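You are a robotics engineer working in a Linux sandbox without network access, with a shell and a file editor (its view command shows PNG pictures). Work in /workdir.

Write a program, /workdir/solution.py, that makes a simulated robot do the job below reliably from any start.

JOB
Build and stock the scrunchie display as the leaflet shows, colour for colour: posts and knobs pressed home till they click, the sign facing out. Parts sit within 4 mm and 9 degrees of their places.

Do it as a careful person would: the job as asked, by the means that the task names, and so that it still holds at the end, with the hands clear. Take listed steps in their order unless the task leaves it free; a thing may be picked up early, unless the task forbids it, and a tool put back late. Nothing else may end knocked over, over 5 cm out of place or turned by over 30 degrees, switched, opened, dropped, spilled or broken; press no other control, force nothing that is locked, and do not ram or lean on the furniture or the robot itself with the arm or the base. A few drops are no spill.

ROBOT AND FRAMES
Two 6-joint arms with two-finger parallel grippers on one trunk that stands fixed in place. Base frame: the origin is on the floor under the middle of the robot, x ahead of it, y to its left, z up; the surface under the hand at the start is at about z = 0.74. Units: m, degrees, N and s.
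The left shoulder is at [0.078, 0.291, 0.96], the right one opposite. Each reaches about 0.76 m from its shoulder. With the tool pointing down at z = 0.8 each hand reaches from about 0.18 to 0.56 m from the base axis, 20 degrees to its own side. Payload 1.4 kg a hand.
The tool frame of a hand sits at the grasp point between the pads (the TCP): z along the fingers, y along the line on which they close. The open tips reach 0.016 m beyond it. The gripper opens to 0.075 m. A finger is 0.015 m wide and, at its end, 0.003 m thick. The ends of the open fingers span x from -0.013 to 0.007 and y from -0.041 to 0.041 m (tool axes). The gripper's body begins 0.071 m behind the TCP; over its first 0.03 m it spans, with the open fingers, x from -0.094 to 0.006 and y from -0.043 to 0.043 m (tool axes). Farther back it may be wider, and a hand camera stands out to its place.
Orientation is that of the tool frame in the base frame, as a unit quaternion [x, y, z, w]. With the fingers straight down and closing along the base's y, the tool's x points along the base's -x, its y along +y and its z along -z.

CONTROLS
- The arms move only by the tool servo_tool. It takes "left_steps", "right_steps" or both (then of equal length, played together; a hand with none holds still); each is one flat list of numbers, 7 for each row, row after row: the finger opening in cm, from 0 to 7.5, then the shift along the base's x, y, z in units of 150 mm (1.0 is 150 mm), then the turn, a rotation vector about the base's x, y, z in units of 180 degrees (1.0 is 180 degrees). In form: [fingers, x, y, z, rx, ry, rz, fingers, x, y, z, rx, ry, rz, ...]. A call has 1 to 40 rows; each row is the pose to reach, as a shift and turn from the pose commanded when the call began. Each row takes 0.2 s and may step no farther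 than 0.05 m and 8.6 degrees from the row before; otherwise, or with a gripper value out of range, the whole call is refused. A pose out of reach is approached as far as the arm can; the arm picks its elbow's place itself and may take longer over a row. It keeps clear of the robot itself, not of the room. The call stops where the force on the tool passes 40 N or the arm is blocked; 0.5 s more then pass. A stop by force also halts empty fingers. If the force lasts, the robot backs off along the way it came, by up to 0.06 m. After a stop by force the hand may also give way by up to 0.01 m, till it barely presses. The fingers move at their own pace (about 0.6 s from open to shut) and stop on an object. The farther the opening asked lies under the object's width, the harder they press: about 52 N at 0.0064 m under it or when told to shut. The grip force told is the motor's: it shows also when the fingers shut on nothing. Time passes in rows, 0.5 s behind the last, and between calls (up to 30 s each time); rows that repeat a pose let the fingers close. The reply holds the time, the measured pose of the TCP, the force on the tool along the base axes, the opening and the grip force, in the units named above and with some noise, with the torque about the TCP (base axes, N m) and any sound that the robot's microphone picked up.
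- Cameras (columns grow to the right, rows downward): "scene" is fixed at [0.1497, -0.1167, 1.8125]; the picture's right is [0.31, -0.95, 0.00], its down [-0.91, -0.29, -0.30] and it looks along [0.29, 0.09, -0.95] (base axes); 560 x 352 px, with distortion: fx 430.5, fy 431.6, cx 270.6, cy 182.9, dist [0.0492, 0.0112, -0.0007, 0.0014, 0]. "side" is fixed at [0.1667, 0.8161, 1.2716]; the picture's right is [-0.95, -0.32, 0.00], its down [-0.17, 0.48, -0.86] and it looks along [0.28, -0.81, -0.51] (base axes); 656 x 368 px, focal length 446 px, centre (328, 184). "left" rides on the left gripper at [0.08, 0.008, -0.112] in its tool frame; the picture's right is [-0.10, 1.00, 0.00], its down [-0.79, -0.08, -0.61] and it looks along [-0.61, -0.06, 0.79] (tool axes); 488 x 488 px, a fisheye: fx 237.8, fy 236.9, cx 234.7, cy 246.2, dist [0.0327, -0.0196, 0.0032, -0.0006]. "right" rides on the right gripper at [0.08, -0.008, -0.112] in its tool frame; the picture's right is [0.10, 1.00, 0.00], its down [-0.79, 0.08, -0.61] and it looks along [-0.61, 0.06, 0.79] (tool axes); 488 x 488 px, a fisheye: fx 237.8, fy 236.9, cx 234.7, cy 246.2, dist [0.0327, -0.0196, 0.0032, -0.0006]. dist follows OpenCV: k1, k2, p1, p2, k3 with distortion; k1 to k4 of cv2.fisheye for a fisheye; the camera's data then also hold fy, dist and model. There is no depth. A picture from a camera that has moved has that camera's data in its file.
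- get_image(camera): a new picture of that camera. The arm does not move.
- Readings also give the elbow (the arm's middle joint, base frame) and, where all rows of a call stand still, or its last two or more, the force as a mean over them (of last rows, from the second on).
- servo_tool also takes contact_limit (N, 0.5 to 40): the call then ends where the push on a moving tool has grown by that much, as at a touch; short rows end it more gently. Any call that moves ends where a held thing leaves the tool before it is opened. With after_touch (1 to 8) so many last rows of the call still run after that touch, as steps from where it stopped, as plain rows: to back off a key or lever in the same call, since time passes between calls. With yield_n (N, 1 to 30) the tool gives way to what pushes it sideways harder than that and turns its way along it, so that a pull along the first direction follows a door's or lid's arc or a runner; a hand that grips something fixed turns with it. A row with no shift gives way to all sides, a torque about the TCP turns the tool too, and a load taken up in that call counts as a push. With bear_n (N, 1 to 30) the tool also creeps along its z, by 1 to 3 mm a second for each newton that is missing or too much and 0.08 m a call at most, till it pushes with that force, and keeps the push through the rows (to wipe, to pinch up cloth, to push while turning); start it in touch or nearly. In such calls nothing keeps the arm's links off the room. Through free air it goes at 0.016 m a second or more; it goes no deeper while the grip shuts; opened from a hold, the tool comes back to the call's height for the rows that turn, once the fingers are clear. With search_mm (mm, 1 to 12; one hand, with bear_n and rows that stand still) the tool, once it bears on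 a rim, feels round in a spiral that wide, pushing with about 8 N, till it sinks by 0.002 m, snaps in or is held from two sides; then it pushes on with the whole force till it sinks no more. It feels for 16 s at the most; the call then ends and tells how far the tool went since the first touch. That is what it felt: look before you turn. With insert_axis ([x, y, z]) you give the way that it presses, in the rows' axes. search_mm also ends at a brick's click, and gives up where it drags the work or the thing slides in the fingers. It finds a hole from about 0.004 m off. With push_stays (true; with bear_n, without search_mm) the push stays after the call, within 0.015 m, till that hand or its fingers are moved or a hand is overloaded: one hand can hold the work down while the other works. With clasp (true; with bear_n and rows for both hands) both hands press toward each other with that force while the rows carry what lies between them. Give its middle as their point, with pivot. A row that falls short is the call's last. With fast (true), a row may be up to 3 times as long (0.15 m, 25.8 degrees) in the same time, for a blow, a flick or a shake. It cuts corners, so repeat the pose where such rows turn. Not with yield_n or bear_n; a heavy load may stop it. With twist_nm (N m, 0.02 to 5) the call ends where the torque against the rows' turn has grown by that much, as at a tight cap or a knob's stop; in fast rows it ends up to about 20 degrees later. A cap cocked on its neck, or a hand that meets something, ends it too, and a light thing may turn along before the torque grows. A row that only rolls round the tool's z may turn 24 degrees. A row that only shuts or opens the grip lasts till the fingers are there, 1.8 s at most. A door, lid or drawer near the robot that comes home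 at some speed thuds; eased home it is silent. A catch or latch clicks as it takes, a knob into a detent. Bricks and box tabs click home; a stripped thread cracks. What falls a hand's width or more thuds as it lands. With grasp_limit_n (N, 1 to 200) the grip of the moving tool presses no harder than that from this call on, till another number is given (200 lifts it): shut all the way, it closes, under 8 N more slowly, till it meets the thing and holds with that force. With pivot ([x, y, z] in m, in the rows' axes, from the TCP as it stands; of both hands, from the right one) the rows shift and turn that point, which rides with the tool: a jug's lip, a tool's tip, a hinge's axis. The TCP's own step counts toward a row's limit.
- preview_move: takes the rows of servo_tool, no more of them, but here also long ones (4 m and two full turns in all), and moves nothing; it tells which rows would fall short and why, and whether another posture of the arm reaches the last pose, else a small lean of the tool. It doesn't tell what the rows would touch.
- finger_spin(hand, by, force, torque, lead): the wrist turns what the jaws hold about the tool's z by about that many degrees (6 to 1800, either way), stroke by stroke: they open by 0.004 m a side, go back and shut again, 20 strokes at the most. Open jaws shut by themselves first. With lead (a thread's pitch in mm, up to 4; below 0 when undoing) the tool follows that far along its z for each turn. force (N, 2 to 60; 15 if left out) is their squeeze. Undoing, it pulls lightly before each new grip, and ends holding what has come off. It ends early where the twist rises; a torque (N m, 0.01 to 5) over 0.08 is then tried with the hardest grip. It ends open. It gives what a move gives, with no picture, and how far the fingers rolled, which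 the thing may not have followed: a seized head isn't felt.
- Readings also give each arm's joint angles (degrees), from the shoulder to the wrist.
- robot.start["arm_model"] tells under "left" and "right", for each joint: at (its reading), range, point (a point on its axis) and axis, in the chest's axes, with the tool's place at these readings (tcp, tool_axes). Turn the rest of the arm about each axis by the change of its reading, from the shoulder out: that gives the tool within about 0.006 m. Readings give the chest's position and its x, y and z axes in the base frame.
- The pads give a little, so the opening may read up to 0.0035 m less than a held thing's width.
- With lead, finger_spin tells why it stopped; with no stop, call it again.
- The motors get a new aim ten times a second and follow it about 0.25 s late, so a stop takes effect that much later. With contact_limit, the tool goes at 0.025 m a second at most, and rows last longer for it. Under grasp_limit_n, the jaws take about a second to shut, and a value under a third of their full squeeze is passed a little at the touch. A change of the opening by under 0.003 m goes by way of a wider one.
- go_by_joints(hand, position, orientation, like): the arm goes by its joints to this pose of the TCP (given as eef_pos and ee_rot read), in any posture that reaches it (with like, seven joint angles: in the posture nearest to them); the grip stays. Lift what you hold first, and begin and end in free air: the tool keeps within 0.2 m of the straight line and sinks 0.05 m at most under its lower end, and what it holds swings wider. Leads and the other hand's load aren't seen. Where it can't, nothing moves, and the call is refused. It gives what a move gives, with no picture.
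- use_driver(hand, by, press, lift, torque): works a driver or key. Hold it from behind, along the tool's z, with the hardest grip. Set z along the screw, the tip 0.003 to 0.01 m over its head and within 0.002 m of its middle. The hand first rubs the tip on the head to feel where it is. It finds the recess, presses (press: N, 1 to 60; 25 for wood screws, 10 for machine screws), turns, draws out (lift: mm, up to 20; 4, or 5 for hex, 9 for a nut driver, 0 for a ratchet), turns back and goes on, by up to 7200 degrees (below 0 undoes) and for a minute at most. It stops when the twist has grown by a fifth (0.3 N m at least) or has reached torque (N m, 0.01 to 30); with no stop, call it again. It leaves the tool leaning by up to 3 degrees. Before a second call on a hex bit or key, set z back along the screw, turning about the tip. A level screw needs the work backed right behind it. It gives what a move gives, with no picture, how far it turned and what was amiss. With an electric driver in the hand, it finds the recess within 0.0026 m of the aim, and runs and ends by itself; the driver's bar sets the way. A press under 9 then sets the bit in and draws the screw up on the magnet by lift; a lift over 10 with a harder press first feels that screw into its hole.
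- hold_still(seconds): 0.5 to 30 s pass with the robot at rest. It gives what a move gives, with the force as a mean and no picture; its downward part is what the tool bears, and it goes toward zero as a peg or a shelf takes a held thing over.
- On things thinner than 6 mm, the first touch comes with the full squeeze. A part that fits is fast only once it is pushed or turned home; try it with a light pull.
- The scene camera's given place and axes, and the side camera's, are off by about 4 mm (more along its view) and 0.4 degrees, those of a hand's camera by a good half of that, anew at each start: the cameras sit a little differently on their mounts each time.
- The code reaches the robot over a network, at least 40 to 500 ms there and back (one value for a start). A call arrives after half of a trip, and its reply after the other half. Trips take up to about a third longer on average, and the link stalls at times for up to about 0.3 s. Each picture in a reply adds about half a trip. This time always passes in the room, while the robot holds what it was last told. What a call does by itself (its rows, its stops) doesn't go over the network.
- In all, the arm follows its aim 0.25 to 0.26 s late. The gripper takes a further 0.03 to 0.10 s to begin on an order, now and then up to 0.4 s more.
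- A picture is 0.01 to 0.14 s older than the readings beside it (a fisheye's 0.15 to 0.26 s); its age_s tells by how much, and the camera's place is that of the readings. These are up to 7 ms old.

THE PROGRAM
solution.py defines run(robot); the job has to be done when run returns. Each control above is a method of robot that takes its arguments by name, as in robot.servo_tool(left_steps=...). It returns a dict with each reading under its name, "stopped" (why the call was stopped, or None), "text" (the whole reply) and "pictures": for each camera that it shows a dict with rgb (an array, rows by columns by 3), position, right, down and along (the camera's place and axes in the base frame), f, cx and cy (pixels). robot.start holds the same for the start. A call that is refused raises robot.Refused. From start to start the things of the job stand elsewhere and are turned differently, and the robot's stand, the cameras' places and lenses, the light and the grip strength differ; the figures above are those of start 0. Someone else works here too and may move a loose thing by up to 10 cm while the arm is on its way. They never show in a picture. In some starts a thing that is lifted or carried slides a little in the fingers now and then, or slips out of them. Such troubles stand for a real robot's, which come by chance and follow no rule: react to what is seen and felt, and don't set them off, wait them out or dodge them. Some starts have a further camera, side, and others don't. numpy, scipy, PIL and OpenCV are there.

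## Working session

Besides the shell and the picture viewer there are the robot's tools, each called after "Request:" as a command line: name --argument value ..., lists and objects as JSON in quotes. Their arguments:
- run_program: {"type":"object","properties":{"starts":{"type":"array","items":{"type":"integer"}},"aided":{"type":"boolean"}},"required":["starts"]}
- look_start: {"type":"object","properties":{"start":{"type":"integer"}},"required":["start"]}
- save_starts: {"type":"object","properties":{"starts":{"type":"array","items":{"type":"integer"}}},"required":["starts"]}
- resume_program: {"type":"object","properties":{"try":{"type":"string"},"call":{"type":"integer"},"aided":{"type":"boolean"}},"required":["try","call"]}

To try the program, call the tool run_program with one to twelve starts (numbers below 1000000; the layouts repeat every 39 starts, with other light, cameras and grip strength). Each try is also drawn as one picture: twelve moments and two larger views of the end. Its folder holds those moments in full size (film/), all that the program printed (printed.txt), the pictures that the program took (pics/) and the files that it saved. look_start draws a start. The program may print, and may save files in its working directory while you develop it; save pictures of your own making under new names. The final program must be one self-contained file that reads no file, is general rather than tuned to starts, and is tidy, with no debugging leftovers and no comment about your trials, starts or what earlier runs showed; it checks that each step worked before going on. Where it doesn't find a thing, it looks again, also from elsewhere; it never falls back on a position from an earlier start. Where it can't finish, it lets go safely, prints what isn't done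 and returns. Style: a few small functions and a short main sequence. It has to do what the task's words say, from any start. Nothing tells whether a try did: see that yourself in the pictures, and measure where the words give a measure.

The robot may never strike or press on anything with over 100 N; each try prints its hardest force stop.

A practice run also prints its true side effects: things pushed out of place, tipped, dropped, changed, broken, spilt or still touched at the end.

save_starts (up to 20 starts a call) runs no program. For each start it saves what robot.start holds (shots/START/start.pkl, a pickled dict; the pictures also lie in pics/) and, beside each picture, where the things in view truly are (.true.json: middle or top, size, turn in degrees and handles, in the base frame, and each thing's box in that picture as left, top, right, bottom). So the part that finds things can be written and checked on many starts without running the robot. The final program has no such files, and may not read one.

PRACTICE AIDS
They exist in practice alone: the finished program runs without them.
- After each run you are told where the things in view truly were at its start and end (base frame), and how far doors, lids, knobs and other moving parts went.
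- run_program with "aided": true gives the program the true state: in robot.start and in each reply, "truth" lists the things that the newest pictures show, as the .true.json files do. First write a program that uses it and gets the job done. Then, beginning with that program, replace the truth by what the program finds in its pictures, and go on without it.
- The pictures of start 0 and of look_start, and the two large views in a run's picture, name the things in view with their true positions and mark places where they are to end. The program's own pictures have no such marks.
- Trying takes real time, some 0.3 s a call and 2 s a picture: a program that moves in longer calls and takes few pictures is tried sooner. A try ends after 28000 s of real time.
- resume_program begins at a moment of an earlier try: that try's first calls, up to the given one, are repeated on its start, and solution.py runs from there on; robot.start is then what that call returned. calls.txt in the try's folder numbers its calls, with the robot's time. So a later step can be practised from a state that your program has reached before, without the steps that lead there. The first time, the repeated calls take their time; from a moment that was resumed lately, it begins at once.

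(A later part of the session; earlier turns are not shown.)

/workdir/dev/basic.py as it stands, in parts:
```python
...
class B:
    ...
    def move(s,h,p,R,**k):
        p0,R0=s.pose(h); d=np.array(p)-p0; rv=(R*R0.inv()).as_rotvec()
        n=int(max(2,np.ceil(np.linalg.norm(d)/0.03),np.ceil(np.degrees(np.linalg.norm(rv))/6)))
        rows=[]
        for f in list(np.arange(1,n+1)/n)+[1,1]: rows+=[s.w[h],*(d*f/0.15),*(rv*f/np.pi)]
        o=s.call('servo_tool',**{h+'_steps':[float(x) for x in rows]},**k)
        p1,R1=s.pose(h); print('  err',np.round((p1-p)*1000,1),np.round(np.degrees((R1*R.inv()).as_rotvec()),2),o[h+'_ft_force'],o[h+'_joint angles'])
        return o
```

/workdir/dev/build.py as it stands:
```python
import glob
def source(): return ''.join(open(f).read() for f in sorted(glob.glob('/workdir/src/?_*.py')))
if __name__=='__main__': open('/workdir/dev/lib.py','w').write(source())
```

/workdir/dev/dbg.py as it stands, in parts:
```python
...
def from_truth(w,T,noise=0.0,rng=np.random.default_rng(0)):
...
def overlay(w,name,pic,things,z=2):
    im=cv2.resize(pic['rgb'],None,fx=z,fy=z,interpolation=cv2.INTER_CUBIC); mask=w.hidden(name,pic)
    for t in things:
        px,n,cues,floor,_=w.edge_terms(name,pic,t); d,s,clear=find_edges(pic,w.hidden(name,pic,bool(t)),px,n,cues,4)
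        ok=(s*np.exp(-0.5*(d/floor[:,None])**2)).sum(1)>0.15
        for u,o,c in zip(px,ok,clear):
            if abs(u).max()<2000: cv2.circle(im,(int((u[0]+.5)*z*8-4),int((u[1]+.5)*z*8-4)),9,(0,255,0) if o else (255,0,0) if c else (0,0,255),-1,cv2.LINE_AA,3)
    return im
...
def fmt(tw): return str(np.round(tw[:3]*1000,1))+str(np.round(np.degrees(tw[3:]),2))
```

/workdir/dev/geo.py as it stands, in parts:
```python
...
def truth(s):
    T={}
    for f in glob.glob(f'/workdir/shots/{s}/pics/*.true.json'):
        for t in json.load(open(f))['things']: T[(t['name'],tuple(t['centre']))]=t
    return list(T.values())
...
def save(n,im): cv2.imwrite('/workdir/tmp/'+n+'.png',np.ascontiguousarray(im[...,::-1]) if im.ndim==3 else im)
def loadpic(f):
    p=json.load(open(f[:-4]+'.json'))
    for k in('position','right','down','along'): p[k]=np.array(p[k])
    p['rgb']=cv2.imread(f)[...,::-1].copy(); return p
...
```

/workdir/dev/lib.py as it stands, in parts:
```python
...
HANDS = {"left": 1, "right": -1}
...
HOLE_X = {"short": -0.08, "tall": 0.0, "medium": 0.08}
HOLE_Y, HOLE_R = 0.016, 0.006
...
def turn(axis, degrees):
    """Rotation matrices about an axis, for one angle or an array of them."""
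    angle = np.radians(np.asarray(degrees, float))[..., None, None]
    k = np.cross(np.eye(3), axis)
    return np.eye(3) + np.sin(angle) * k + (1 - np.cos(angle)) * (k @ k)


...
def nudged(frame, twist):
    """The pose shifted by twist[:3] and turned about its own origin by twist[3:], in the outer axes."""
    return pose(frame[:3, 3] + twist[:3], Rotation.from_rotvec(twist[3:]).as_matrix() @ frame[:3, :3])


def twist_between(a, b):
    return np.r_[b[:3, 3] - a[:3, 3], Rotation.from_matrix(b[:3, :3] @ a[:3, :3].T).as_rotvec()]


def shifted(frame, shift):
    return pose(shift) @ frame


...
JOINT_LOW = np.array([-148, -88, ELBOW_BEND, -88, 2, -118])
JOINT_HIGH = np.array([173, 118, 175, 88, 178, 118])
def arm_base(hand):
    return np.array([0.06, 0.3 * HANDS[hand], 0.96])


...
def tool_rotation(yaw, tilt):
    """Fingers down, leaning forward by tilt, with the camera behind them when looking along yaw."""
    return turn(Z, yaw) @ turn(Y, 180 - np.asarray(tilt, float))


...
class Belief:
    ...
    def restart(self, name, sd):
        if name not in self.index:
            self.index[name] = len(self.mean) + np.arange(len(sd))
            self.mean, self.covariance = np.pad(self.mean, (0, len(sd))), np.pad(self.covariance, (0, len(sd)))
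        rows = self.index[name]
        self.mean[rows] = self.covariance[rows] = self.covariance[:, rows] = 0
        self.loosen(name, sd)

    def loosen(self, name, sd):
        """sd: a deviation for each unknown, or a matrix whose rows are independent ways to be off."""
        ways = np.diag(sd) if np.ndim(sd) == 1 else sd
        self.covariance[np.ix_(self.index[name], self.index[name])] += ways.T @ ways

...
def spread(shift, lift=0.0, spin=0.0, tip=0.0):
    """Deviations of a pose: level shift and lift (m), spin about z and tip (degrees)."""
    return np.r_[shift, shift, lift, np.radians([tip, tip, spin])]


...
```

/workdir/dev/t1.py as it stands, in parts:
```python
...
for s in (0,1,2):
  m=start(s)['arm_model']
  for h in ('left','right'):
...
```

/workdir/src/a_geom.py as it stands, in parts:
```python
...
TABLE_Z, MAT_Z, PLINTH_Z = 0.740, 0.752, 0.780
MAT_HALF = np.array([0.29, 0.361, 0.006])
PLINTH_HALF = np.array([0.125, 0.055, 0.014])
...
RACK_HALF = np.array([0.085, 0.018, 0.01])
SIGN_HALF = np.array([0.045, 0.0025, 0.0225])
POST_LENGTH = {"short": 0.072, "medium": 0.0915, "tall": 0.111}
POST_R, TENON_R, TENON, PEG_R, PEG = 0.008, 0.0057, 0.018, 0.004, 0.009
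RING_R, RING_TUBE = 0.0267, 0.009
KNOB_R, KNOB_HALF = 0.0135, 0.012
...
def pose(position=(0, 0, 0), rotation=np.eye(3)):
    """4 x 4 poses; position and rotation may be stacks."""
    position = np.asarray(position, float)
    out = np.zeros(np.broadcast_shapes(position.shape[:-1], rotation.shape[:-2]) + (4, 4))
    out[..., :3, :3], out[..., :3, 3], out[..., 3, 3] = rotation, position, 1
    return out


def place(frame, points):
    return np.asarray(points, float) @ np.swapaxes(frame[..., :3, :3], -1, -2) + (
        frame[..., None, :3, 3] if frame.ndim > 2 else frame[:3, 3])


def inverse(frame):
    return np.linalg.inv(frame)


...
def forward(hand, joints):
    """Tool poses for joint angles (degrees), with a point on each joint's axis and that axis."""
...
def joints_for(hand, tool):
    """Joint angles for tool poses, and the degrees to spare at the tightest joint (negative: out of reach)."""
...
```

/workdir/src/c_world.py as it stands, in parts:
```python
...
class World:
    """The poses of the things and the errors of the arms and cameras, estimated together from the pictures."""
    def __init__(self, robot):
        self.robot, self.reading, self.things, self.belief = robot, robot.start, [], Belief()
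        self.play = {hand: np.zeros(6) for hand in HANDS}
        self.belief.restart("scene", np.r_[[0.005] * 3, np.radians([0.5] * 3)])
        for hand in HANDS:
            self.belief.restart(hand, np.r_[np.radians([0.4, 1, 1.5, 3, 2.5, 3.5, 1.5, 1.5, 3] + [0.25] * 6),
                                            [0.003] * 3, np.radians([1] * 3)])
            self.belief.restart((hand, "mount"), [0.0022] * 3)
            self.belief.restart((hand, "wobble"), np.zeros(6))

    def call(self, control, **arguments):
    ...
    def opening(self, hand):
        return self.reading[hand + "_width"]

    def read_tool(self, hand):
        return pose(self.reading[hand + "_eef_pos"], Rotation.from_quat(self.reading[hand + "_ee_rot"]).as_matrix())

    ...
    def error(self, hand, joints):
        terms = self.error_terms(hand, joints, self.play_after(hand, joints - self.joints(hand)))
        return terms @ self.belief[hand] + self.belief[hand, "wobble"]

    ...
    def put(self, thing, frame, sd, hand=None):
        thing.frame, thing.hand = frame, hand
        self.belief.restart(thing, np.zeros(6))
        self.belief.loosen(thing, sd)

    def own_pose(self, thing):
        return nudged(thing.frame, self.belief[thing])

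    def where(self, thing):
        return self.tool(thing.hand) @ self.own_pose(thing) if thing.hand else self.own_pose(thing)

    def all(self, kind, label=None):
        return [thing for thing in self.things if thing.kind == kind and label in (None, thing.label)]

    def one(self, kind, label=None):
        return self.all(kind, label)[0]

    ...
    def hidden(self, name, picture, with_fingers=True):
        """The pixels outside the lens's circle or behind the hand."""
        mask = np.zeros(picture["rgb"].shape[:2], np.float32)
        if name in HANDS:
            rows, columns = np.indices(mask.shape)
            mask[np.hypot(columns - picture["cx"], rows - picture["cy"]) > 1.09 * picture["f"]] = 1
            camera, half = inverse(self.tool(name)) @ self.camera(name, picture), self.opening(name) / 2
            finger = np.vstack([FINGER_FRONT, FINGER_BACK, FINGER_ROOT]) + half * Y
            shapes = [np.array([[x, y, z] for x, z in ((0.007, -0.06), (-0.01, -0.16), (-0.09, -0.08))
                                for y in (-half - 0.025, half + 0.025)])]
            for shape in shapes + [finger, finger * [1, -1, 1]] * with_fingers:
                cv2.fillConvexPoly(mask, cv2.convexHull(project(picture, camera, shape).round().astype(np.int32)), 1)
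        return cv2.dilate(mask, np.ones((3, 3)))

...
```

View /workdir/start0/pics/000_scene.png

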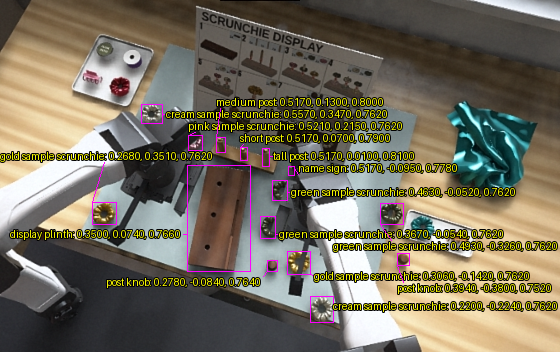

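```bash
cd /workdir; export OMP_NUM_THREADS=1 OPENBLAS_NUM_THREADS=1; python -c "
import json,glob
d=json.load(open('shots/0/pics/000_scene.true.json'))
print(d.keys())
for t in d['things']: print(t)
for k in d:
    if k!='things': print(k,d[k])
"; ls tmp; ls runs/004_start28 runs/004_start28/pics; cat dev/leaf.py
```

```text
dict_keys(['time_s', 'things'])
{'name': 'display plinth', 'centre': [0.35, 0.074, 0.766], 'size': [0.25, 0.11, 0.028], 'yaw': 10.0, 'tilt': 0, 'foot_top_z': [0.752, 0.78], 'box': [187, 165, 250, 271]}
{'name': 'pink sample scrunchie', 'centre': [0.372, 0.283, 0.762], 'size': [0.055, 0.052, 0.02], 'yaw': 12.0, 'tilt': 0, 'foot_top_z': [0.752, 0.771]}
{'name': 'green sample scrunchie', 'centre': [0.367, -0.054, 0.762], 'size': [0.055, 0.052, 0.02], 'yaw': -12.0, 'tilt': 0, 'foot_top_z': [0.752, 0.771], 'box': [260, 216, 275, 238]}
{'name': 'green sample scrunchie', 'centre': [0.463, -0.052, 0.762], 'size': [0.055, 0.052, 0.02], 'yaw': -49.0, 'tilt': 0, 'foot_top_z': [0.752, 0.771], 'box': [272, 180, 287, 200]}
{'name': 'cream sample scrunchie', 'centre': [0.22, -0.224, 0.762], 'size': [0.055, 0.052, 0.02], 'yaw': -116.0, 'tilt': 0, 'foot_top_z': [0.752, 0.771], 'box': [310, 296, 333, 322]}
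{'name': 'pink sample scrunchie', 'centre': [0.521, 0.215, 0.762], 'size': [0.055, 0.052, 0.02], 'yaw': -53.0, 'tilt': 0, 'foot_top_z': [0.752, 0.771], 'box': [188, 135, 202, 150]}
{'name': 'gold sample scrunchie', 'centre': [0.306, -0.142, 0.762], 'size': [0.055, 0.052, 0.02], 'yaw': -176.0, 'tilt': 0, 'foot_top_z': [0.752, 0.771], 'box': [287, 251, 310, 274]}
{'name': 'gold sample scrunchie', 'centre': [0.268, 0.351, 0.762], 'size': [0.055, 0.052, 0.02], 'yaw': 8.0, 'tilt': 0, 'foot_top_z': [0.752, 0.771], 'box': [92, 202, 116, 224]}
{'name': 'green sample scrunchie', 'centre': [0.493, -0.326, 0.762], 'size': [0.055, 0.052, 0.02], 'yaw': -55.0, 'tilt': 0, 'foot_top_z': [0.752, 0.771], 'box': [380, 203, 403, 224]}
{'name': 'cream sample scrunchie', 'centre': [0.557, 0.347, 0.762], 'size': [0.055, 0.052, 0.02], 'yaw': -44.0, 'tilt': 0, 'foot_top_z': [0.752, 0.771], 'box': [141, 104, 162, 123]}
{'name': 'name sign', 'centre': [0.517, -0.095, 0.778], 'size': [0.09, 0.005, 0.045], 'yaw': -90.0, 'tilt': 0, 'foot_top_z': [0.756, 0.801], 'box': [288, 166, 294, 175]}
{'name': 'short post', 'centre': [0.517, 0.07, 0.79], 'size': [0.016, 0.016, 0.072], 'yaw': -90.0, 'tilt': 0, 'foot_top_z': [0.754, 0.826], 'box': [240, 147, 247, 160]}
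{'name': 'post knob', 'centre': [0.394, -0.38, 0.752], 'size': [0.027, 0.027, 0.024], 'yaw': -9.0, 'tilt': 0, 'foot_top_z': [0.74, 0.763], 'box': [397, 253, 409, 265]}
{'name': 'tall post', 'centre': [0.517, 0.01, 0.81], 'size': [0.016, 0.016, 0.111], 'yaw': -90.0, 'tilt': 0, 'foot_top_z': [0.754, 0.865], 'box': [262, 148, 269, 166]}
{'name': 'post knob', 'centre': [0.278, -0.084, 0.764], 'size': [0.027, 0.027, 0.024], 'yaw': -160.0, 'tilt': 0, 'foot_top_z': [0.752, 0.775], 'box': [267, 260, 277, 271]}
{'name': 'medium post', 'centre': [0.517, 0.13, 0.8], 'size': [0.016, 0.016, 0.092], 'yaw': -90.0, 'tilt': 0, 'foot_top_z': [0.754, 0.846], 'box': [216, 137, 225, 152]}
time_s 0.0
a.png
b.png
c.png
m0.png
m1.png
m2.png
m3.png
runs/004_start28:
calls.txt
film
film.png
log.pkl
pics
printed.txt
solution.py

runs/004_start28/pics:
000_left.json
000_left.png
000_right.json
000_right.png
000_scene.json
000_scene.png
000_side.json
000_side.png
002_left.json
002_left.png
005_left.json
005_left.png
007_left.json
007_left.png
010_left.json
010_left.png
012_left.json
012_left.png
014_left.json
014_left.png
017_left.json
017_left.png
019_left.json
019_left.png
022_left.json
022_left.png
024_left.json
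024_left.png
from geo import *
ims=[]
for s in range(39):
    d=start(s); T=truth(s); sp=[t for t in T if t['name']=='short post'][0]['centre']
    a=np.radians(30); up=np.array([np.sin(a),0,np.cos(a)])
    o=np.array([sp[0]+0.06,sp[1]-0.04+0.22,0.755])+up*0.34
    im=warp(d['pictures']['scene'],o,np.array([0,-1,0])*0.001,-up*0.001,440,370)
    im=np.clip(im*(200/np.percentile(im[100:300,100:300],80)),0,255).astype(np.uint8)
    cv2.putText(im,str(s),(5,20),0,0.7,(255,0,0),2); ims.append(im)
for k in range(4): save(f'm{k}',grid(ims[k*12:k*12+12],4))
```

View /workdir/start0/pics/000_side.png

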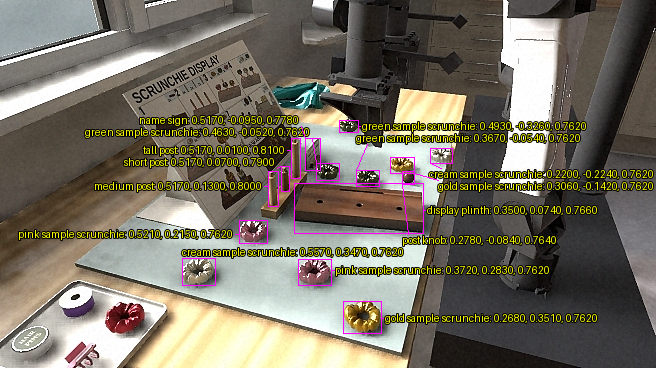

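```bash
cd /workdir; df -h . /tmp | cat; cat > src/d_plan.py <<'EOF'


# ---------------------------------------------------------------- room to move

def finger_balls():
    """Balls (x, y, z, radius) that fill one finger; y counts from its pad."""
    level, far, thick = np.array([[-0.062, -0.09, 0.027], [-0.048, -0.07, 0.02], [-0.03, -0.046, 0.013],
                                  [-0.014, -0.03, 0.0064], [0, -0.018, 0.004], [0.016, -0.005, 0.003]]).T
    balls = []
    for z in (0.0145, 0.008, 0, -0.008, -0.017, -0.028, -0.042, -0.06):
        r, back = np.interp(z, level, thick) / 2, np.interp(z, level, far)
        count = 1 + int(np.ceil((0.007 - back - 2 * r) / max(1.6 * r, 0.009)))
        balls += [(x, r, z, r) for x in np.linspace(0.007 - r, back + r, count)]
    return np.array(balls)


FINGER_BALLS = finger_balls()
BODY_BALLS = np.array([(x, y, -0.083, 0.013) for x in np.linspace(-0.083, -0.005, 6) for y in np.linspace(-0.032, 0.032, 5)]
                      + [(-0.044, 0, -0.125, 0.05), (-0.044, 0, -0.166, 0.05), (-0.09, 0, -0.166, 0.045),
                         (0.02, 0, -0.125, 0.02), (0.05, 0, -0.128, 0.02), (0.088, 0, -0.123, 0.024)])
SHAPES = {"mat": (MAT_HALF, False), "plinth": (PLINTH_HALF, False), "rack": (RACK_HALF, False),
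          "sign": (SIGN_HALF, False), "holder": (HOLDER_HALF, False),
          "ring": ([RING_R + 0.001, 0, RING_HALF], True), "knob": ([KNOB_R, 0, KNOB_HALF], True)}


def solid(thing, frame):
    """A thing as a box or an upright cylinder: its pose, half sizes and whether it is round."""
    if thing.kind == "post":
        half = POST_LENGTH[thing.label] / 2
        return frame @ pose((half - TENON) * Z), [POST_R, 0, half], True
    return (frame, *SHAPES[thing.kind])


def solids(world):
    """All that is in the way, each with the gap that the hand must keep from it."""
    mat = world.where(world.one("mat"))
    found = [(pose([0, 0, TABLE_Z - 0.1]), [2, 2, 0.1], False, 0.0005), (mat @ LEAFLET_ON_MAT, LEAFLET_HALF, False, 0.012)]
    return found + [(*solid(thing, world.where(thing)), 0.0005 if thing.kind in ("mat", "plinth") else 0.003)
                    for thing in world.things if not thing.hand]


def distance_to(points, frame, half, is_round):
    local = abs(place(inverse(frame), points))
    if is_round:
        local[..., 0], local[..., 1] = np.hypot(local[..., 0], local[..., 1]), 0
    return np.linalg.norm(np.maximum(local - half, 0), axis=-1)


def load_balls(world, thing):
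    """Balls that stand for a held thing, in the tool's frame."""
    frame, half, is_round = solid(thing, world.own_pose(thing))
    half = np.array([half[0], half[0] if is_round else half[1], half[2]])
    r = half.min()
    grid = np.stack(np.meshgrid(*[np.linspace(r - h, h - r, int(np.ceil((h - r) / 0.006)) + 1) for h in half]), -1)
    grid = grid[np.hypot(grid[..., 0], grid[..., 1]) <= (half[0] - r + 1e-4 if is_round else 1)]
    return np.c_[place(frame, grid), np.full(len(grid), r)]


def gaps(world, hand, joints, opening, load=None):
    """For a stack of joint angles: by how much the arm keeps more than the needed gap from each solid."""
    finger = FINGER_BALLS + [0, opening / 2, 0, 0]
    balls = np.vstack([finger, finger * [1, -1, 1, 1], BODY_BALLS] + ([load_balls(world, load)] if load else []))
    tools, links, _ = forward(hand, joints)
    arm = np.stack([links[:, 3] + share * (links[:, 2] - links[:, 3]) for share in (0, 0.2, 0.4, 0.6)], 1)
    points, radii = np.hstack([place(tools, balls[:, :3]), arm]), np.r_[balls[:, 3], [0.045] * 4]
    return np.stack([(distance_to(points, *shape) - radii).min(1) - gap for *shape, gap in solids(world)], 1)


def stroke_cost(world, hand, tools, rise, opening):
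    """How awkward it is to come straight down to each of these tool poses from rise above (inf: impossible)."""
    heights = np.linspace(0, rise, 2 + int(rise / 0.03))
    joints, spare = joints_for(hand, pose(heights[:, None, None] * Z) @ tools.reshape(-1, 4, 4))
    spare = spare.min(0)
    cost, able = np.full(len(spare), np.inf), spare > 3
    if able.any():
        room = np.min([gaps(world, hand, level[able], opening) for level in joints], 0)
        cost[able] = np.where(room.min(1) > 0, 3 * np.sum(np.maximum(1 - room / 0.015, 0) ** 2, 1), np.inf)
        cost[able] += 3 * np.maximum(1 - spare[able] / 15, 0) ** 2 + 0.3 * (joints[0, able, 5] / 90) ** 2
    return cost.reshape(tools.shape[:-2])
EOF
python - <<'EOF'
import re
p='/workdir/src/a_geom.py'; s=open(p).read()
s=s.replace("RING_R, RING_TUBE = 0.0267, 0.009","RING_R, RING_TUBE, RING_HALF = 0.0262, 0.009, 0.0097")
s=s.replace("SIGN_HALF = np.array([0.045, 0.0025, 0.0225])","SIGN_HALF = np.array([0.045, 0.0025, 0.0225])\nHOLDER_HALF = np.array([0.035, 0.012, 0.008])")
open(p,'w').write(s)
EOF
cat runs/005_start7/printed.txt | head -30; cat runs/005_start7/calls.txt | head
```

```text
Filesystem      Size  Used Avail Use% Mounted on
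/dev/vda        252G  1.6G   80G   2% /
/dev/vda        252G  1.6G   80G   2% /
servo_tool real 2.22 [] None
  err [ 0.6  0.6 -0.8] [ 0.25  0.07 -0.04] [-0.3, 1.3, -0.6] [-30.2, -0.7, 0.0, 105.5, 75.4, 89.9, -10.2]
servo_tool real 2.57 [] None
  err [-0.9  1.6  1.9] [ 0.    0.11 -0.23] [-1.8, 1.4, 0.0] [14.1, 20.1, 0.0, 116.3, 43.8, 90.0, 13.8]
servo_tool real 2.0 [] None
0.075 0.1 7.0
get_image real 1.41 ['left'] None
servo_tool real 1.36 [] None
0.05 0.1 8.4
get_image real 1.33 ['left'] None
servo_tool real 1.29 [] None
0.025 0.0 9.9
get_image real 1.33 ['left'] None
servo_tool real 1.19 [] None
0.0 45.1 11.4
get_image real 1.87 ['left'] None
servo_tool real 1.38 [] None
  err [ 0.1 -0.2 -3.6] [0.11 0.23 0.  ] [3.6, -0.4, -1.5] [14.3, 16.0, 0.0, 110.5, 53.8, 90.0, 14.3]
servo_tool real 2.92 [] None
  err [-1.5 -0.7  2.6] [ 0.11 -0.46  0.11] [-2.4, -1.6, 0.0] [38.6, 32.6, 0.0, 91.9, 55.1, 90.2, 38.6]
get_image real 1.69 ['right'] None
get_image real 1.09 ['left'] None
servo_tool real 1.77 [] None
  err [ 3.   0.  -4.8] [-0.34  0.34 -0.34] [2.1, 0.3, -0.2] [17.6, 16.3, 0.0, 105.5, 58.6, 90.3, 17.9]
servo_tool real 3.01 [] None
  err [-1.3 -0.2  3.9] [ 0.08 -0.08 -0.11] [-1.1, -1.2, -0.3] [51.6, 41.3, 0.0, 77.1, 61.4, 90.0, -33.3]
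get_image real 1.75 ['right'] None
servo_tool real 4.26 [] None
  err [-0.8  0.1 -1.5] [-0.13 -0.09  0.55] [-1.2, 1.6, -1.4] [-30.2, -1.2, 0.0, 106.1, 75.0, 90.1, -10.7]
servo_tool real 2.02 [] None
1 2.8 s servo_tool
2 5.8 s servo_tool
3 7.0 s servo_tool
4 7.0 s get_image
5 8.4 s servo_tool
6 8.5 s get_image
7 9.9 s servo_tool
8 10.0 s get_image
9 11.4 s servo_tool
10 11.5 s get_image
```

```bash
cd /workdir/dev; export OMP_NUM_THREADS=1 OPENBLAS_NUM_THREADS=1; python -c "
from geo import *
fs=sorted(glob.glob('../runs/004_start28/pics/0[012]*_left.png'))
save('a',grid([loadpic(f)['rgb'] for f in fs[1:]],4))
for t in truth(28): print(t['name'],t['centre'],t['yaw'])
"
```

```text
display plinth [0.422, 0.03, 0.766] -90.0
pink sample scrunchie [0.318, 0.401, 0.758] 11.0
green sample scrunchie [0.408, -0.154, 0.762] -140.0
green sample scrunchie [0.436, 0.308, 0.762] -10.0
cream sample scrunchie [0.431, -0.242, 0.762] 57.0
pink sample scrunchie [0.539, 0.232, 0.762] 138.0
gold sample scrunchie [0.323, -0.189, 0.762] -79.0
gold sample scrunchie [0.452, 0.209, 0.762] 83.0
green sample scrunchie [0.571, -0.279, 0.762] 26.0
cream sample scrunchie [0.313, 0.099, 0.762] -44.0
name sign [0.567, -0.095, 0.778] -90.0
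short post [0.567, 0.07, 0.79] -90.0
post knob [0.469, -0.314, 0.764] -83.0
tall post [0.567, 0.01, 0.81] -90.0
post knob [0.363, -0.371, 0.752] 16.0
medium post [0.567, 0.13, 0.8] -90.0
```

View /workdir/tmp/a.png

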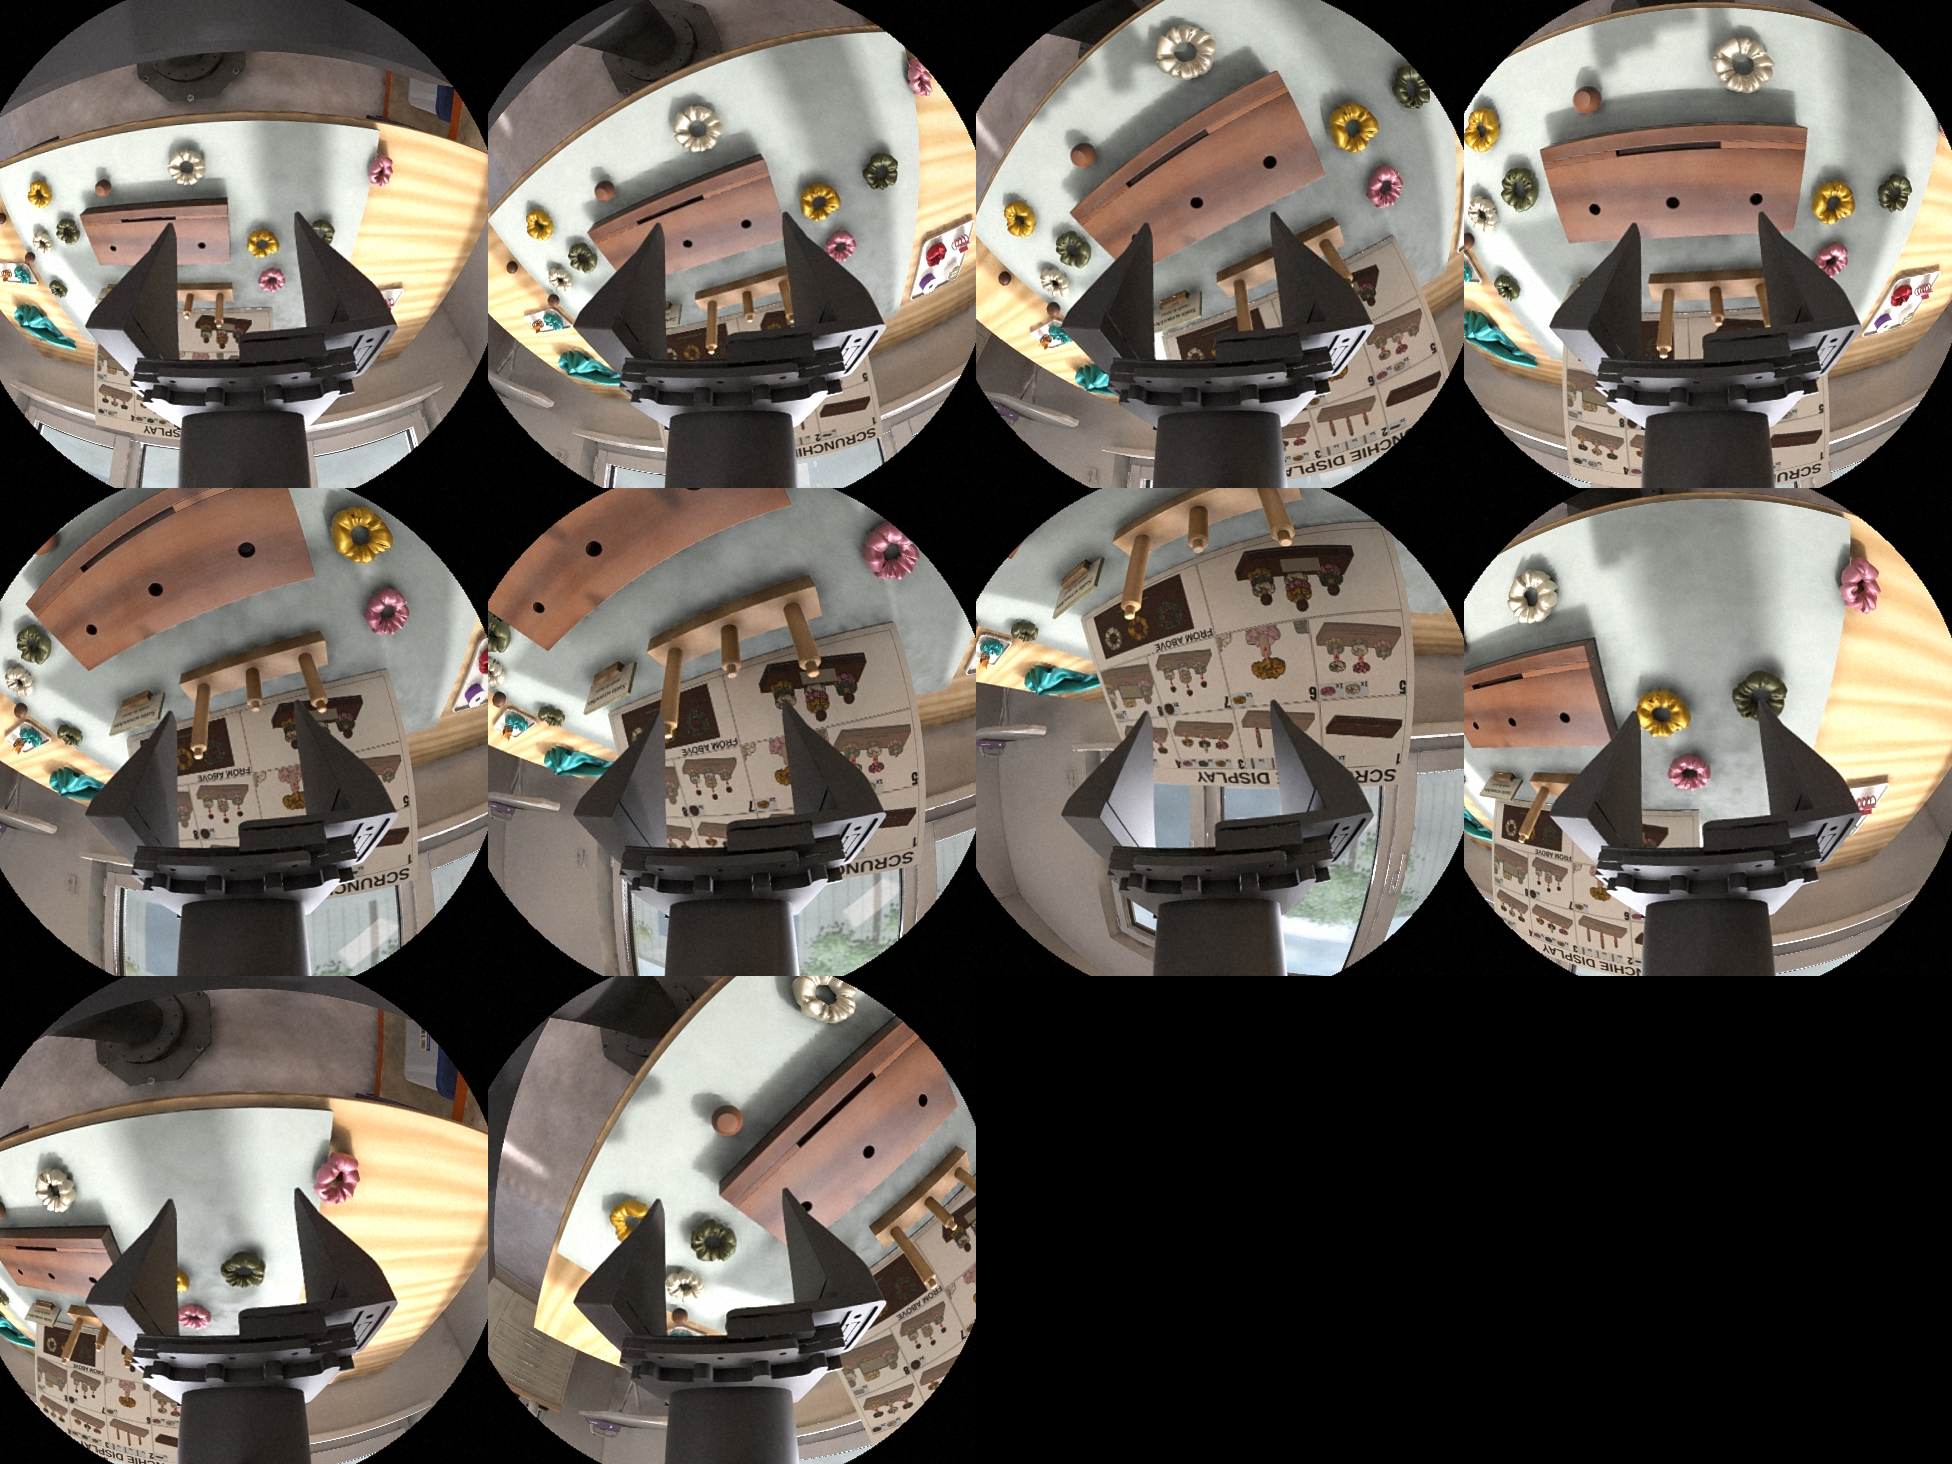

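```bash
cd /workdir; python - <<'EOF'
p='/workdir/src/d_plan.py'; s=open(p).read()
s=s.replace('''SHAPES = {''','''LEAFLET_HALF = np.array([0.03, 0.215, 0.16])
LEAFLET_ON_MAT = pose([0.085, 0, 0.006], turn(Y, 30)) @ pose(LEAFLET_HALF * [1, 0, 1])
SHAPES = {''')
open(p,'w').write(s)
p='/workdir/src/c_world.py'; s=open(p).read()
s=s.replace('''        self.play = {hand: np.zeros(6) for hand in HANDS}
''','''        self.play, self.grip = {hand: np.zeros(6) for hand in HANDS}, {hand: self.opening(hand) for hand in HANDS}
''')
s=s.replace('''    def all(self, kind''','''    def load(self, hand):
        return next((thing for thing in self.things if thing.hand == hand), None)

    def all(self, kind''')
s=s.replace("((0.007, -0.06), (-0.01, -0.16), (-0.09, -0.08))","((0.007, -0.062), (-0.01, -0.16), (-0.05, -0.07))")
open(p,'w').write(s)
EOF
cat > src/e_move.py <<'EOF'


# ---------------------------------------------------------------- moving

class Setback(Exception):
    """A step did not work; it may be tried again."""


def play(world, hand, tools, **options):
    """Runs one row for each of these true tool poses."""
    tools, now, rows = np.array(tools), world.read_tool(hand), []
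    for tool, joints in zip(tools, joints_for(hand, tools)[0]):
        step = twist_between(now, nudged(tool, -world.error(hand, joints)))
        rows += [100 * world.grip[hand], *step[:3] / 0.15, *step[3:] / np.pi]
    return world.call("servo_tool", **{hand + "_steps": [float(value) for value in rows]}, **options)


def stay(world, hand, count=1, **options):
    return world.call("servo_tool", **{hand + "_steps": [100.0 * world.grip[hand], 0, 0, 0, 0, 0, 0] * count}, **options)


def set_grip(world, hand, opening, **options):
    world.grip[hand] = opening
    return stay(world, hand, 2, **options)


def glide(world, hand, *goals, step=0.015, **options):
    """Goes in straight lines through the goals."""
    tools = [world.tool(hand)]
    for goal in goals:
        start, way = tools[-1], twist_between(tools[-1], goal)
        count = 1 + int(max(np.linalg.norm(way[:3]) / step, np.linalg.norm(way[3:]) / 0.08))
        tools += [nudged(start, way * k / count) for k in range(1, count + 1)] + [goal]
    return play(world, hand, tools[1:], **options)


def arrive(world, hand, goal, tolerance=0.0012, tries=3):
    """Takes out what the joints' friction has left between the tool and its goal."""
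    for _ in range(tries):
        miss = twist_between(world.tool(hand), goal) * [1, 1, 0.5, 0.08, 0.08, 0.08]
        if np.linalg.norm(miss) < tolerance:
            return
        glide(world, hand, goal)


def joint_line(hand, start, end):
    """Evenly spaced joint angles from start to end, close enough to be rows."""
    tools = forward(hand, np.linspace(start, end, 9))[0]
    pace = max(np.max(abs(np.linalg.norm(twist_between(a, b).reshape(2, 3), axis=1)) / [0.036, 0.11])
               for a, b in zip(tools, tools[1:]))
    return np.linspace(start, end, 2 + int(8 * pace))[1:]


def route(world, hand, goal):
    """Joint angles along a short way to the goal that keeps well clear of everything."""
    def joints(tool):
        return np.clip(joints_for(hand, tool)[0], JOINT_LOW + 4, JOINT_HIGH - 4)

    def raised(tool, height):
        inward = (arm_base(hand) - tool[:3, 3]) * [1, 1, 0]
        inward *= max(0, 1 - 0.5 / np.linalg.norm(inward)) * np.clip((height - 0.9) / 0.1, 0, 1)
        return joints(shifted(tool, inward + max(0, height - tool[2, 3]) * Z))

    start, ways = world.tool(hand), []
    for height in (0, 0.83, 0.86, 0.89, 0.92, 0.95, 0.98, 1.02):
        stops = [joints_for(hand, start)[0], raised(start, height), raised(goal, height), joints_for(hand, goal)[0]]
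        way = np.vstack([joint_line(hand, a, b) for a, b in zip(stops, stops[1:])])
        fine = np.vstack([way, (way[1:] + way[:-1]) / 2])
        room = gaps(world, hand, fine, world.opening(hand), world.load(hand)).min(1)
        places = forward(hand, fine)[0][:, :3, 3]
        away = np.min([np.linalg.norm((places - end[:3, 3])[:, :2], axis=1) for end in (start, goal)], 0)
        ways.append((np.min(room - np.minimum(0.4 * away, 0.025)), way))
        if ways[-1][0] > 0:
            break
    margin, way = max(ways, key=lambda entry: entry[0])
    if margin < -0.02:
        raise Setback("no free way for the arm")
    return way


def travel(world, hand, goal):
    tools = forward(hand, route(world, hand, goal))[0]
    for part in np.array_split(tools, 1 + len(tools) // 24):
        stopped = play(world, hand, [*part, part[-1]])["stopped"]
        if stopped or np.linalg.norm(world.tool(hand)[:3, 3] - part[-1, :3, 3]) > 0.03:
            raise Setback(f"the {hand} arm stopped on its way: {stopped}")


def park(world, hand):
    goal = pose([0.2, 0.5 * HANDS[hand], 0.98], tool_rotation(45 * HANDS[hand], 10))
    if np.linalg.norm(world.tool(hand)[:3, 3] - goal[:3, 3]) > 0.05:
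        travel(world, hand, goal)


def look(world, hand, *things):
    """Takes a picture with the hand's camera and refines the estimates of these things and of the arm."""
    picture = world.call("get_image", camera=hand)["pictures"][hand]
    world.belief.restart((hand, "wobble"), spread(0.0008, 0.0008, 0.2, 0.2))
    world.match(hand, picture, [None, world.one("mat"), world.one("plinth"), *things])
    return picture
EOF
cat > dev/harness.py <<'EOF'
"""dev wrappers: log calls, snapshots and overlays"""
import pickle, time, os, copy, cv2, numpy as np
import lib, dbg
from lib import *
np.set_printoptions(precision=4,suppress=True,linewidth=200)
LOG=[]; STATE={'n':0,'truth':None,'t0':time.time()}
class Spy:
    Refused=None
    def __init__(s,robot,verbose=False): s.r=robot; s.start=robot.start; s.Refused=robot.Refused; s.verbose=verbose; STATE['truth']=robot.start.get('truth')
    def __getattr__(s,n):
        def f(**k):
            o=getattr(s.r,n)(**k); STATE['n']+=1
            if o.get('truth'): STATE['truth']=o['truth']
            LOG.append((n,k,{a:b for a,b in o.items() if a!='pictures'}))
            if s.verbose and (o.get('stopped') or any(x in k for x in('bear_n','contact_limit'))): print('  call',STATE['n'],o['text'].replace('\n',' | ')[:1500] if s.verbose>1 else o.get('stopped'))
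            return o
        return f
def snapshot(w,name,pic,things):
    r,w.robot=w.robot,None; rd=w.reading; w.reading={a:b for a,b in rd.items() if a not in('pictures','arm_model')}
    os.makedirs('snap',exist_ok=True); pickle.dump((w,name,pic,things,STATE['truth']),open(f'snap/{STATE["n"]:03d}_{name}.pkl','wb')); w.robot=r; w.reading=rd
_match=World.match
def match(w,name,pic,things,*a,**k):
    snapshot(w,name,pic,things); out=_match(w,name,pic,things,*a,**k)
    os.makedirs('ov',exist_ok=True); cv2.imwrite(f'ov/{STATE["n"]:03d}_{name}.jpg',dbg.overlay(w,name,pic,things)[:,:,::-1]); return out
def install(): World.match=match
def near(w,t):
    T=STATE['truth']; T=T['things'] if isinstance(T,dict) else T
    f=solid(t,w.where(t))[0]; key={'ring':'scrunchie','post':str(t.label)+' post','knob':'knob','sign':'sign','plinth':'plinth'}[t.kind]
    c=[x for x in T if key in x['name']]
    if not c: return 'not in truth'
    x=min(c,key=lambda x:np.linalg.norm(x['centre']-f[:3,3]))
    return f"{t.kind} {t.label} est-true {np.round((f[:3,3]-x['centre'])*1000,1)} true {x['centre']} tilt true {x['tilt']} est {np.degrees(np.arccos(min(1,f[2,2]))):.1f} sup {t.support:.2f}"
def finish(): pickle.dump(LOG,open('log.pkl','wb')); print('calls',STATE['n'],'real',round(time.time()-STATE['t0']))
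EOF
cat > solution.py <<'EOF'
import sys; sys.path.insert(0,'/workdir/dev')
from harness import *
import geo, traceback
SPINS=np.arange(-180,180,10.)
def best(w,hand,frame,g,tilt,rise,opening):
    tools=frame@pose(g,tool_rotation(SPINS,tilt)); c=stroke_cost(w,hand,tools,rise,opening); k=c.argmin(); print('spin',SPINS[k],c[k].round(2)); return tools[k]
def grab(w,hand,t,g,tilt,opening,force,rise=0.05):
    tool=best(w,hand,w.where(t),g,tilt,rise,opening); G=inverse(w.where(t))@tool
    w.grip[hand]=0.075; travel(w,hand,shifted(tool,rise*Z)); w.belief.loosen(t,spread(0.003)); look(w,hand,t); print(near(w,t))
    w.grip[hand]=opening; tool=w.where(t)@G
    glide(w,hand,shifted(tool,0.02*Z)); arrive(w,hand,shifted(tool,0.02*Z)); glide(w,hand,tool); print('at grasp',dbg.fmt(twist_between(tool,w.tool(hand))))
    w.belief.loosen(t,spread(0.002)); look(w,hand,t); print(near(w,t))
    o=set_grip(w,hand,0,grasp_limit_n=force); print('closed',o[hand+'_width'],o[hand+'_finger_force'],o[hand+'_ft_force'])
    f=inverse(w.tool(hand))@w.where(t); print('in hand',f[:3,3]); f[1,3]=0
    w.put(t,f,np.r_[0.002,0.0007,0.002,np.radians([0.7,3,0.7])],hand)
    o=glide(w,hand,shifted(w.tool(hand),0.04*Z),step=0.008); print('lifted',o[hand+'_width'],o[hand+'_finger_force'],o[hand+'_ft_force'],o['stopped'])
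    look(w,hand,t); print(near(w,t))
def over(w,hand,t,goal,rise):
    tools=goal()@pose(0*Z,turn(Z,SPINS))@inverse(w.own_pose(t)); c=stroke_cost(w,hand,tools,rise+0.02,w.opening(hand)+0.01); k=c.argmin(); print('spin',SPINS[k],c[k].round(2))
    aim=lambda h:shifted(goal()@pose(0*Z,turn(Z,SPINS[k]))@inverse(w.own_pose(t)),h*Z)
    travel(w,hand,aim(rise+0.02)); look(w,hand,t); print(near(w,t))
    glide(w,hand,aim(rise)); arrive(w,hand,aim(rise)); look(w,hand,t); print(near(w,t)); arrive(w,hand,aim(rise)); print('miss',dbg.fmt(twist_between(aim(rise),w.tool(hand))))
    return aim
def let_go(w,hand,t,goal,rise):
    set_grip(w,hand,min(0.075,w.opening(hand)+0.015)); w.put(t,goal,spread(0.0005,0.003)); t.fitted=True
    glide(w,hand,shifted(w.tool(hand),rise*Z)); look(w,hand,t); print('after',near(w,t))
def run(robot):
    install(); w=World(Spy(robot,2)); dbg.from_truth(w,geo.truth(28),0.003)
    try:
        P=robot.start['pictures']; mat,pl=w.one('mat'),w.one('plinth')
        w.match('scene',P['scene'],[mat,pl]); park(w,'right'); hand='left'
        w.match(hand,P[hand],[None,mat,pl])
        for p,y,t in(([0.42,0.15,0.9],-10,10),([0.45,0.02,0.88],-60,20)):
            travel(w,hand,pose(p,tool_rotation(y,t))); look(w,hand,w.one('rack'))
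        post=w.one('post','short'); grab(w,hand,post,0.033*Z,30,0.04,200)
        goal=lambda:w.where(pl)@pose([HOLE_X['short'],HOLE_Y,PLINTH_HALF[2]])
        aim=over(w,hand,post,goal,TENON+0.005)
        stay(w,hand,3,bear_n=20,search_mm=4,insert_axis=[0,0,-1]); print('pressed',dbg.fmt(twist_between(aim(0),w.tool(hand))))
        look(w,hand,post); print(near(w,post))
        let_go(w,hand,post,goal(),0.06)
        ring=min(w.all('ring','pink'),key=lambda t:w.where(t)[1,3]); grab(w,hand,ring,0.009*Z,20,0.075,5)
        goal=lambda:w.where(pl)@pose([HOLE_X['short'],HOLE_Y,PLINTH_HALF[2]+0.0105])
        aim=over(w,hand,ring,goal,0.054+0.004)
        o=glide(w,hand,aim(0.002),step=0.006); print('down',dbg.fmt(twist_between(aim(0),w.tool(hand))),o[hand+'_ft_force'])
        look(w,hand,ring); print(near(w,ring))
        let_go(w,hand,ring,goal(),0.06)
    except Exception: traceback.print_exc(file=sys.stdout)
    finish()
EOF
export OMP_NUM_THREADS=1 OPENBLAS_NUM_THREADS=1; cd dev; python build.py; cat > t6.py <<'EOF'
from dbg import *
import time
class F: start=geo.start(28)
w=World(F); from_truth(w,geo.truth(28)); print(len(FINGER_BALLS),len(BODY_BALLS))
for tilt in (0,10,20,30,40):
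    t=time.time(); tools=w.where(w.one('post','short'))@pose(0.033*Z,tool_rotation(np.arange(-180,180,10.),tilt)); print(tilt,stroke_cost(w,'left',tools,0.05,0.04).round(1),time.time()-t)
t=time.time(); r=route(w,'right',pose([0.2,-0.5,0.98],tool_rotation(-45,10))); print(r,time.time()-t)
EOF
python t6.py
```

```text
34 36
0 [inf inf inf inf inf inf inf inf inf inf inf inf inf inf inf inf inf inf inf inf inf inf inf inf inf inf inf inf inf inf inf inf inf inf inf inf] 0.0010266304016113281
10 [inf inf inf inf inf inf inf inf inf inf inf inf inf inf inf inf inf inf inf inf inf inf inf inf inf inf inf inf inf inf inf inf inf inf inf inf] 0.0006606578826904297
20 [inf inf inf inf inf inf inf inf inf inf inf inf inf inf inf inf inf inf inf inf inf inf inf inf inf inf inf inf inf inf inf inf inf inf inf inf] 0.0005743503570556641
30 [inf inf inf inf inf inf inf inf inf inf 2.4 1.1 2.  3.9 4.9 4.2 2.5 1.9 1.9 2.7 inf inf inf inf inf inf inf inf inf inf inf inf inf inf inf inf] 0.015339374542236328
40 [inf inf inf inf inf inf inf inf inf 2.4 0.9 2.2 inf inf inf inf 2.2 1.  1.3 2.1 inf inf inf inf inf inf inf inf inf inf inf inf inf inf inf inf] 0.013221025466918945
[[ 28.666   11.7315  92.1067  76.5094  89.6799  28.5504]
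 [ 22.2724  10.3843  93.4188  75.7587  89.5789  25.6381]
 [ 15.8788   9.0371  94.731   75.008   89.4778  22.7258]
 [  9.4852   7.6898  96.0431  74.2573  89.3767  19.8134]
 [  3.0915   6.3426  97.3553  73.5067  89.2757  16.9011]
 [ -3.3021   4.9954  98.6675  72.756   89.1746  13.9888]
 [ -9.6957   3.6482  99.9796  72.0053  89.0735  11.0764]
 [-16.0893   2.301  101.2918  71.2547  88.9725   8.1641]
 [-22.4829   0.9537 102.604   70.504   88.8714   5.2518]
 [-28.8765  -0.3935 103.9161  69.7533  88.7703   2.3394]
 [-35.2701  -1.7407 105.2283  69.0027  88.6693  -0.5729]
 [-41.6637  -3.0879 106.5404  68.252   88.5682  -3.4852]
 [-48.0573  -4.4351 107.8526  67.5013  88.4671  -6.3976]
 [-54.451   -5.7824 109.1648  66.7507  88.3661  -9.3099]
 [-54.451   -5.7824 109.1648  66.7507  88.3661  -9.3099]] 0.017931461334228516
```

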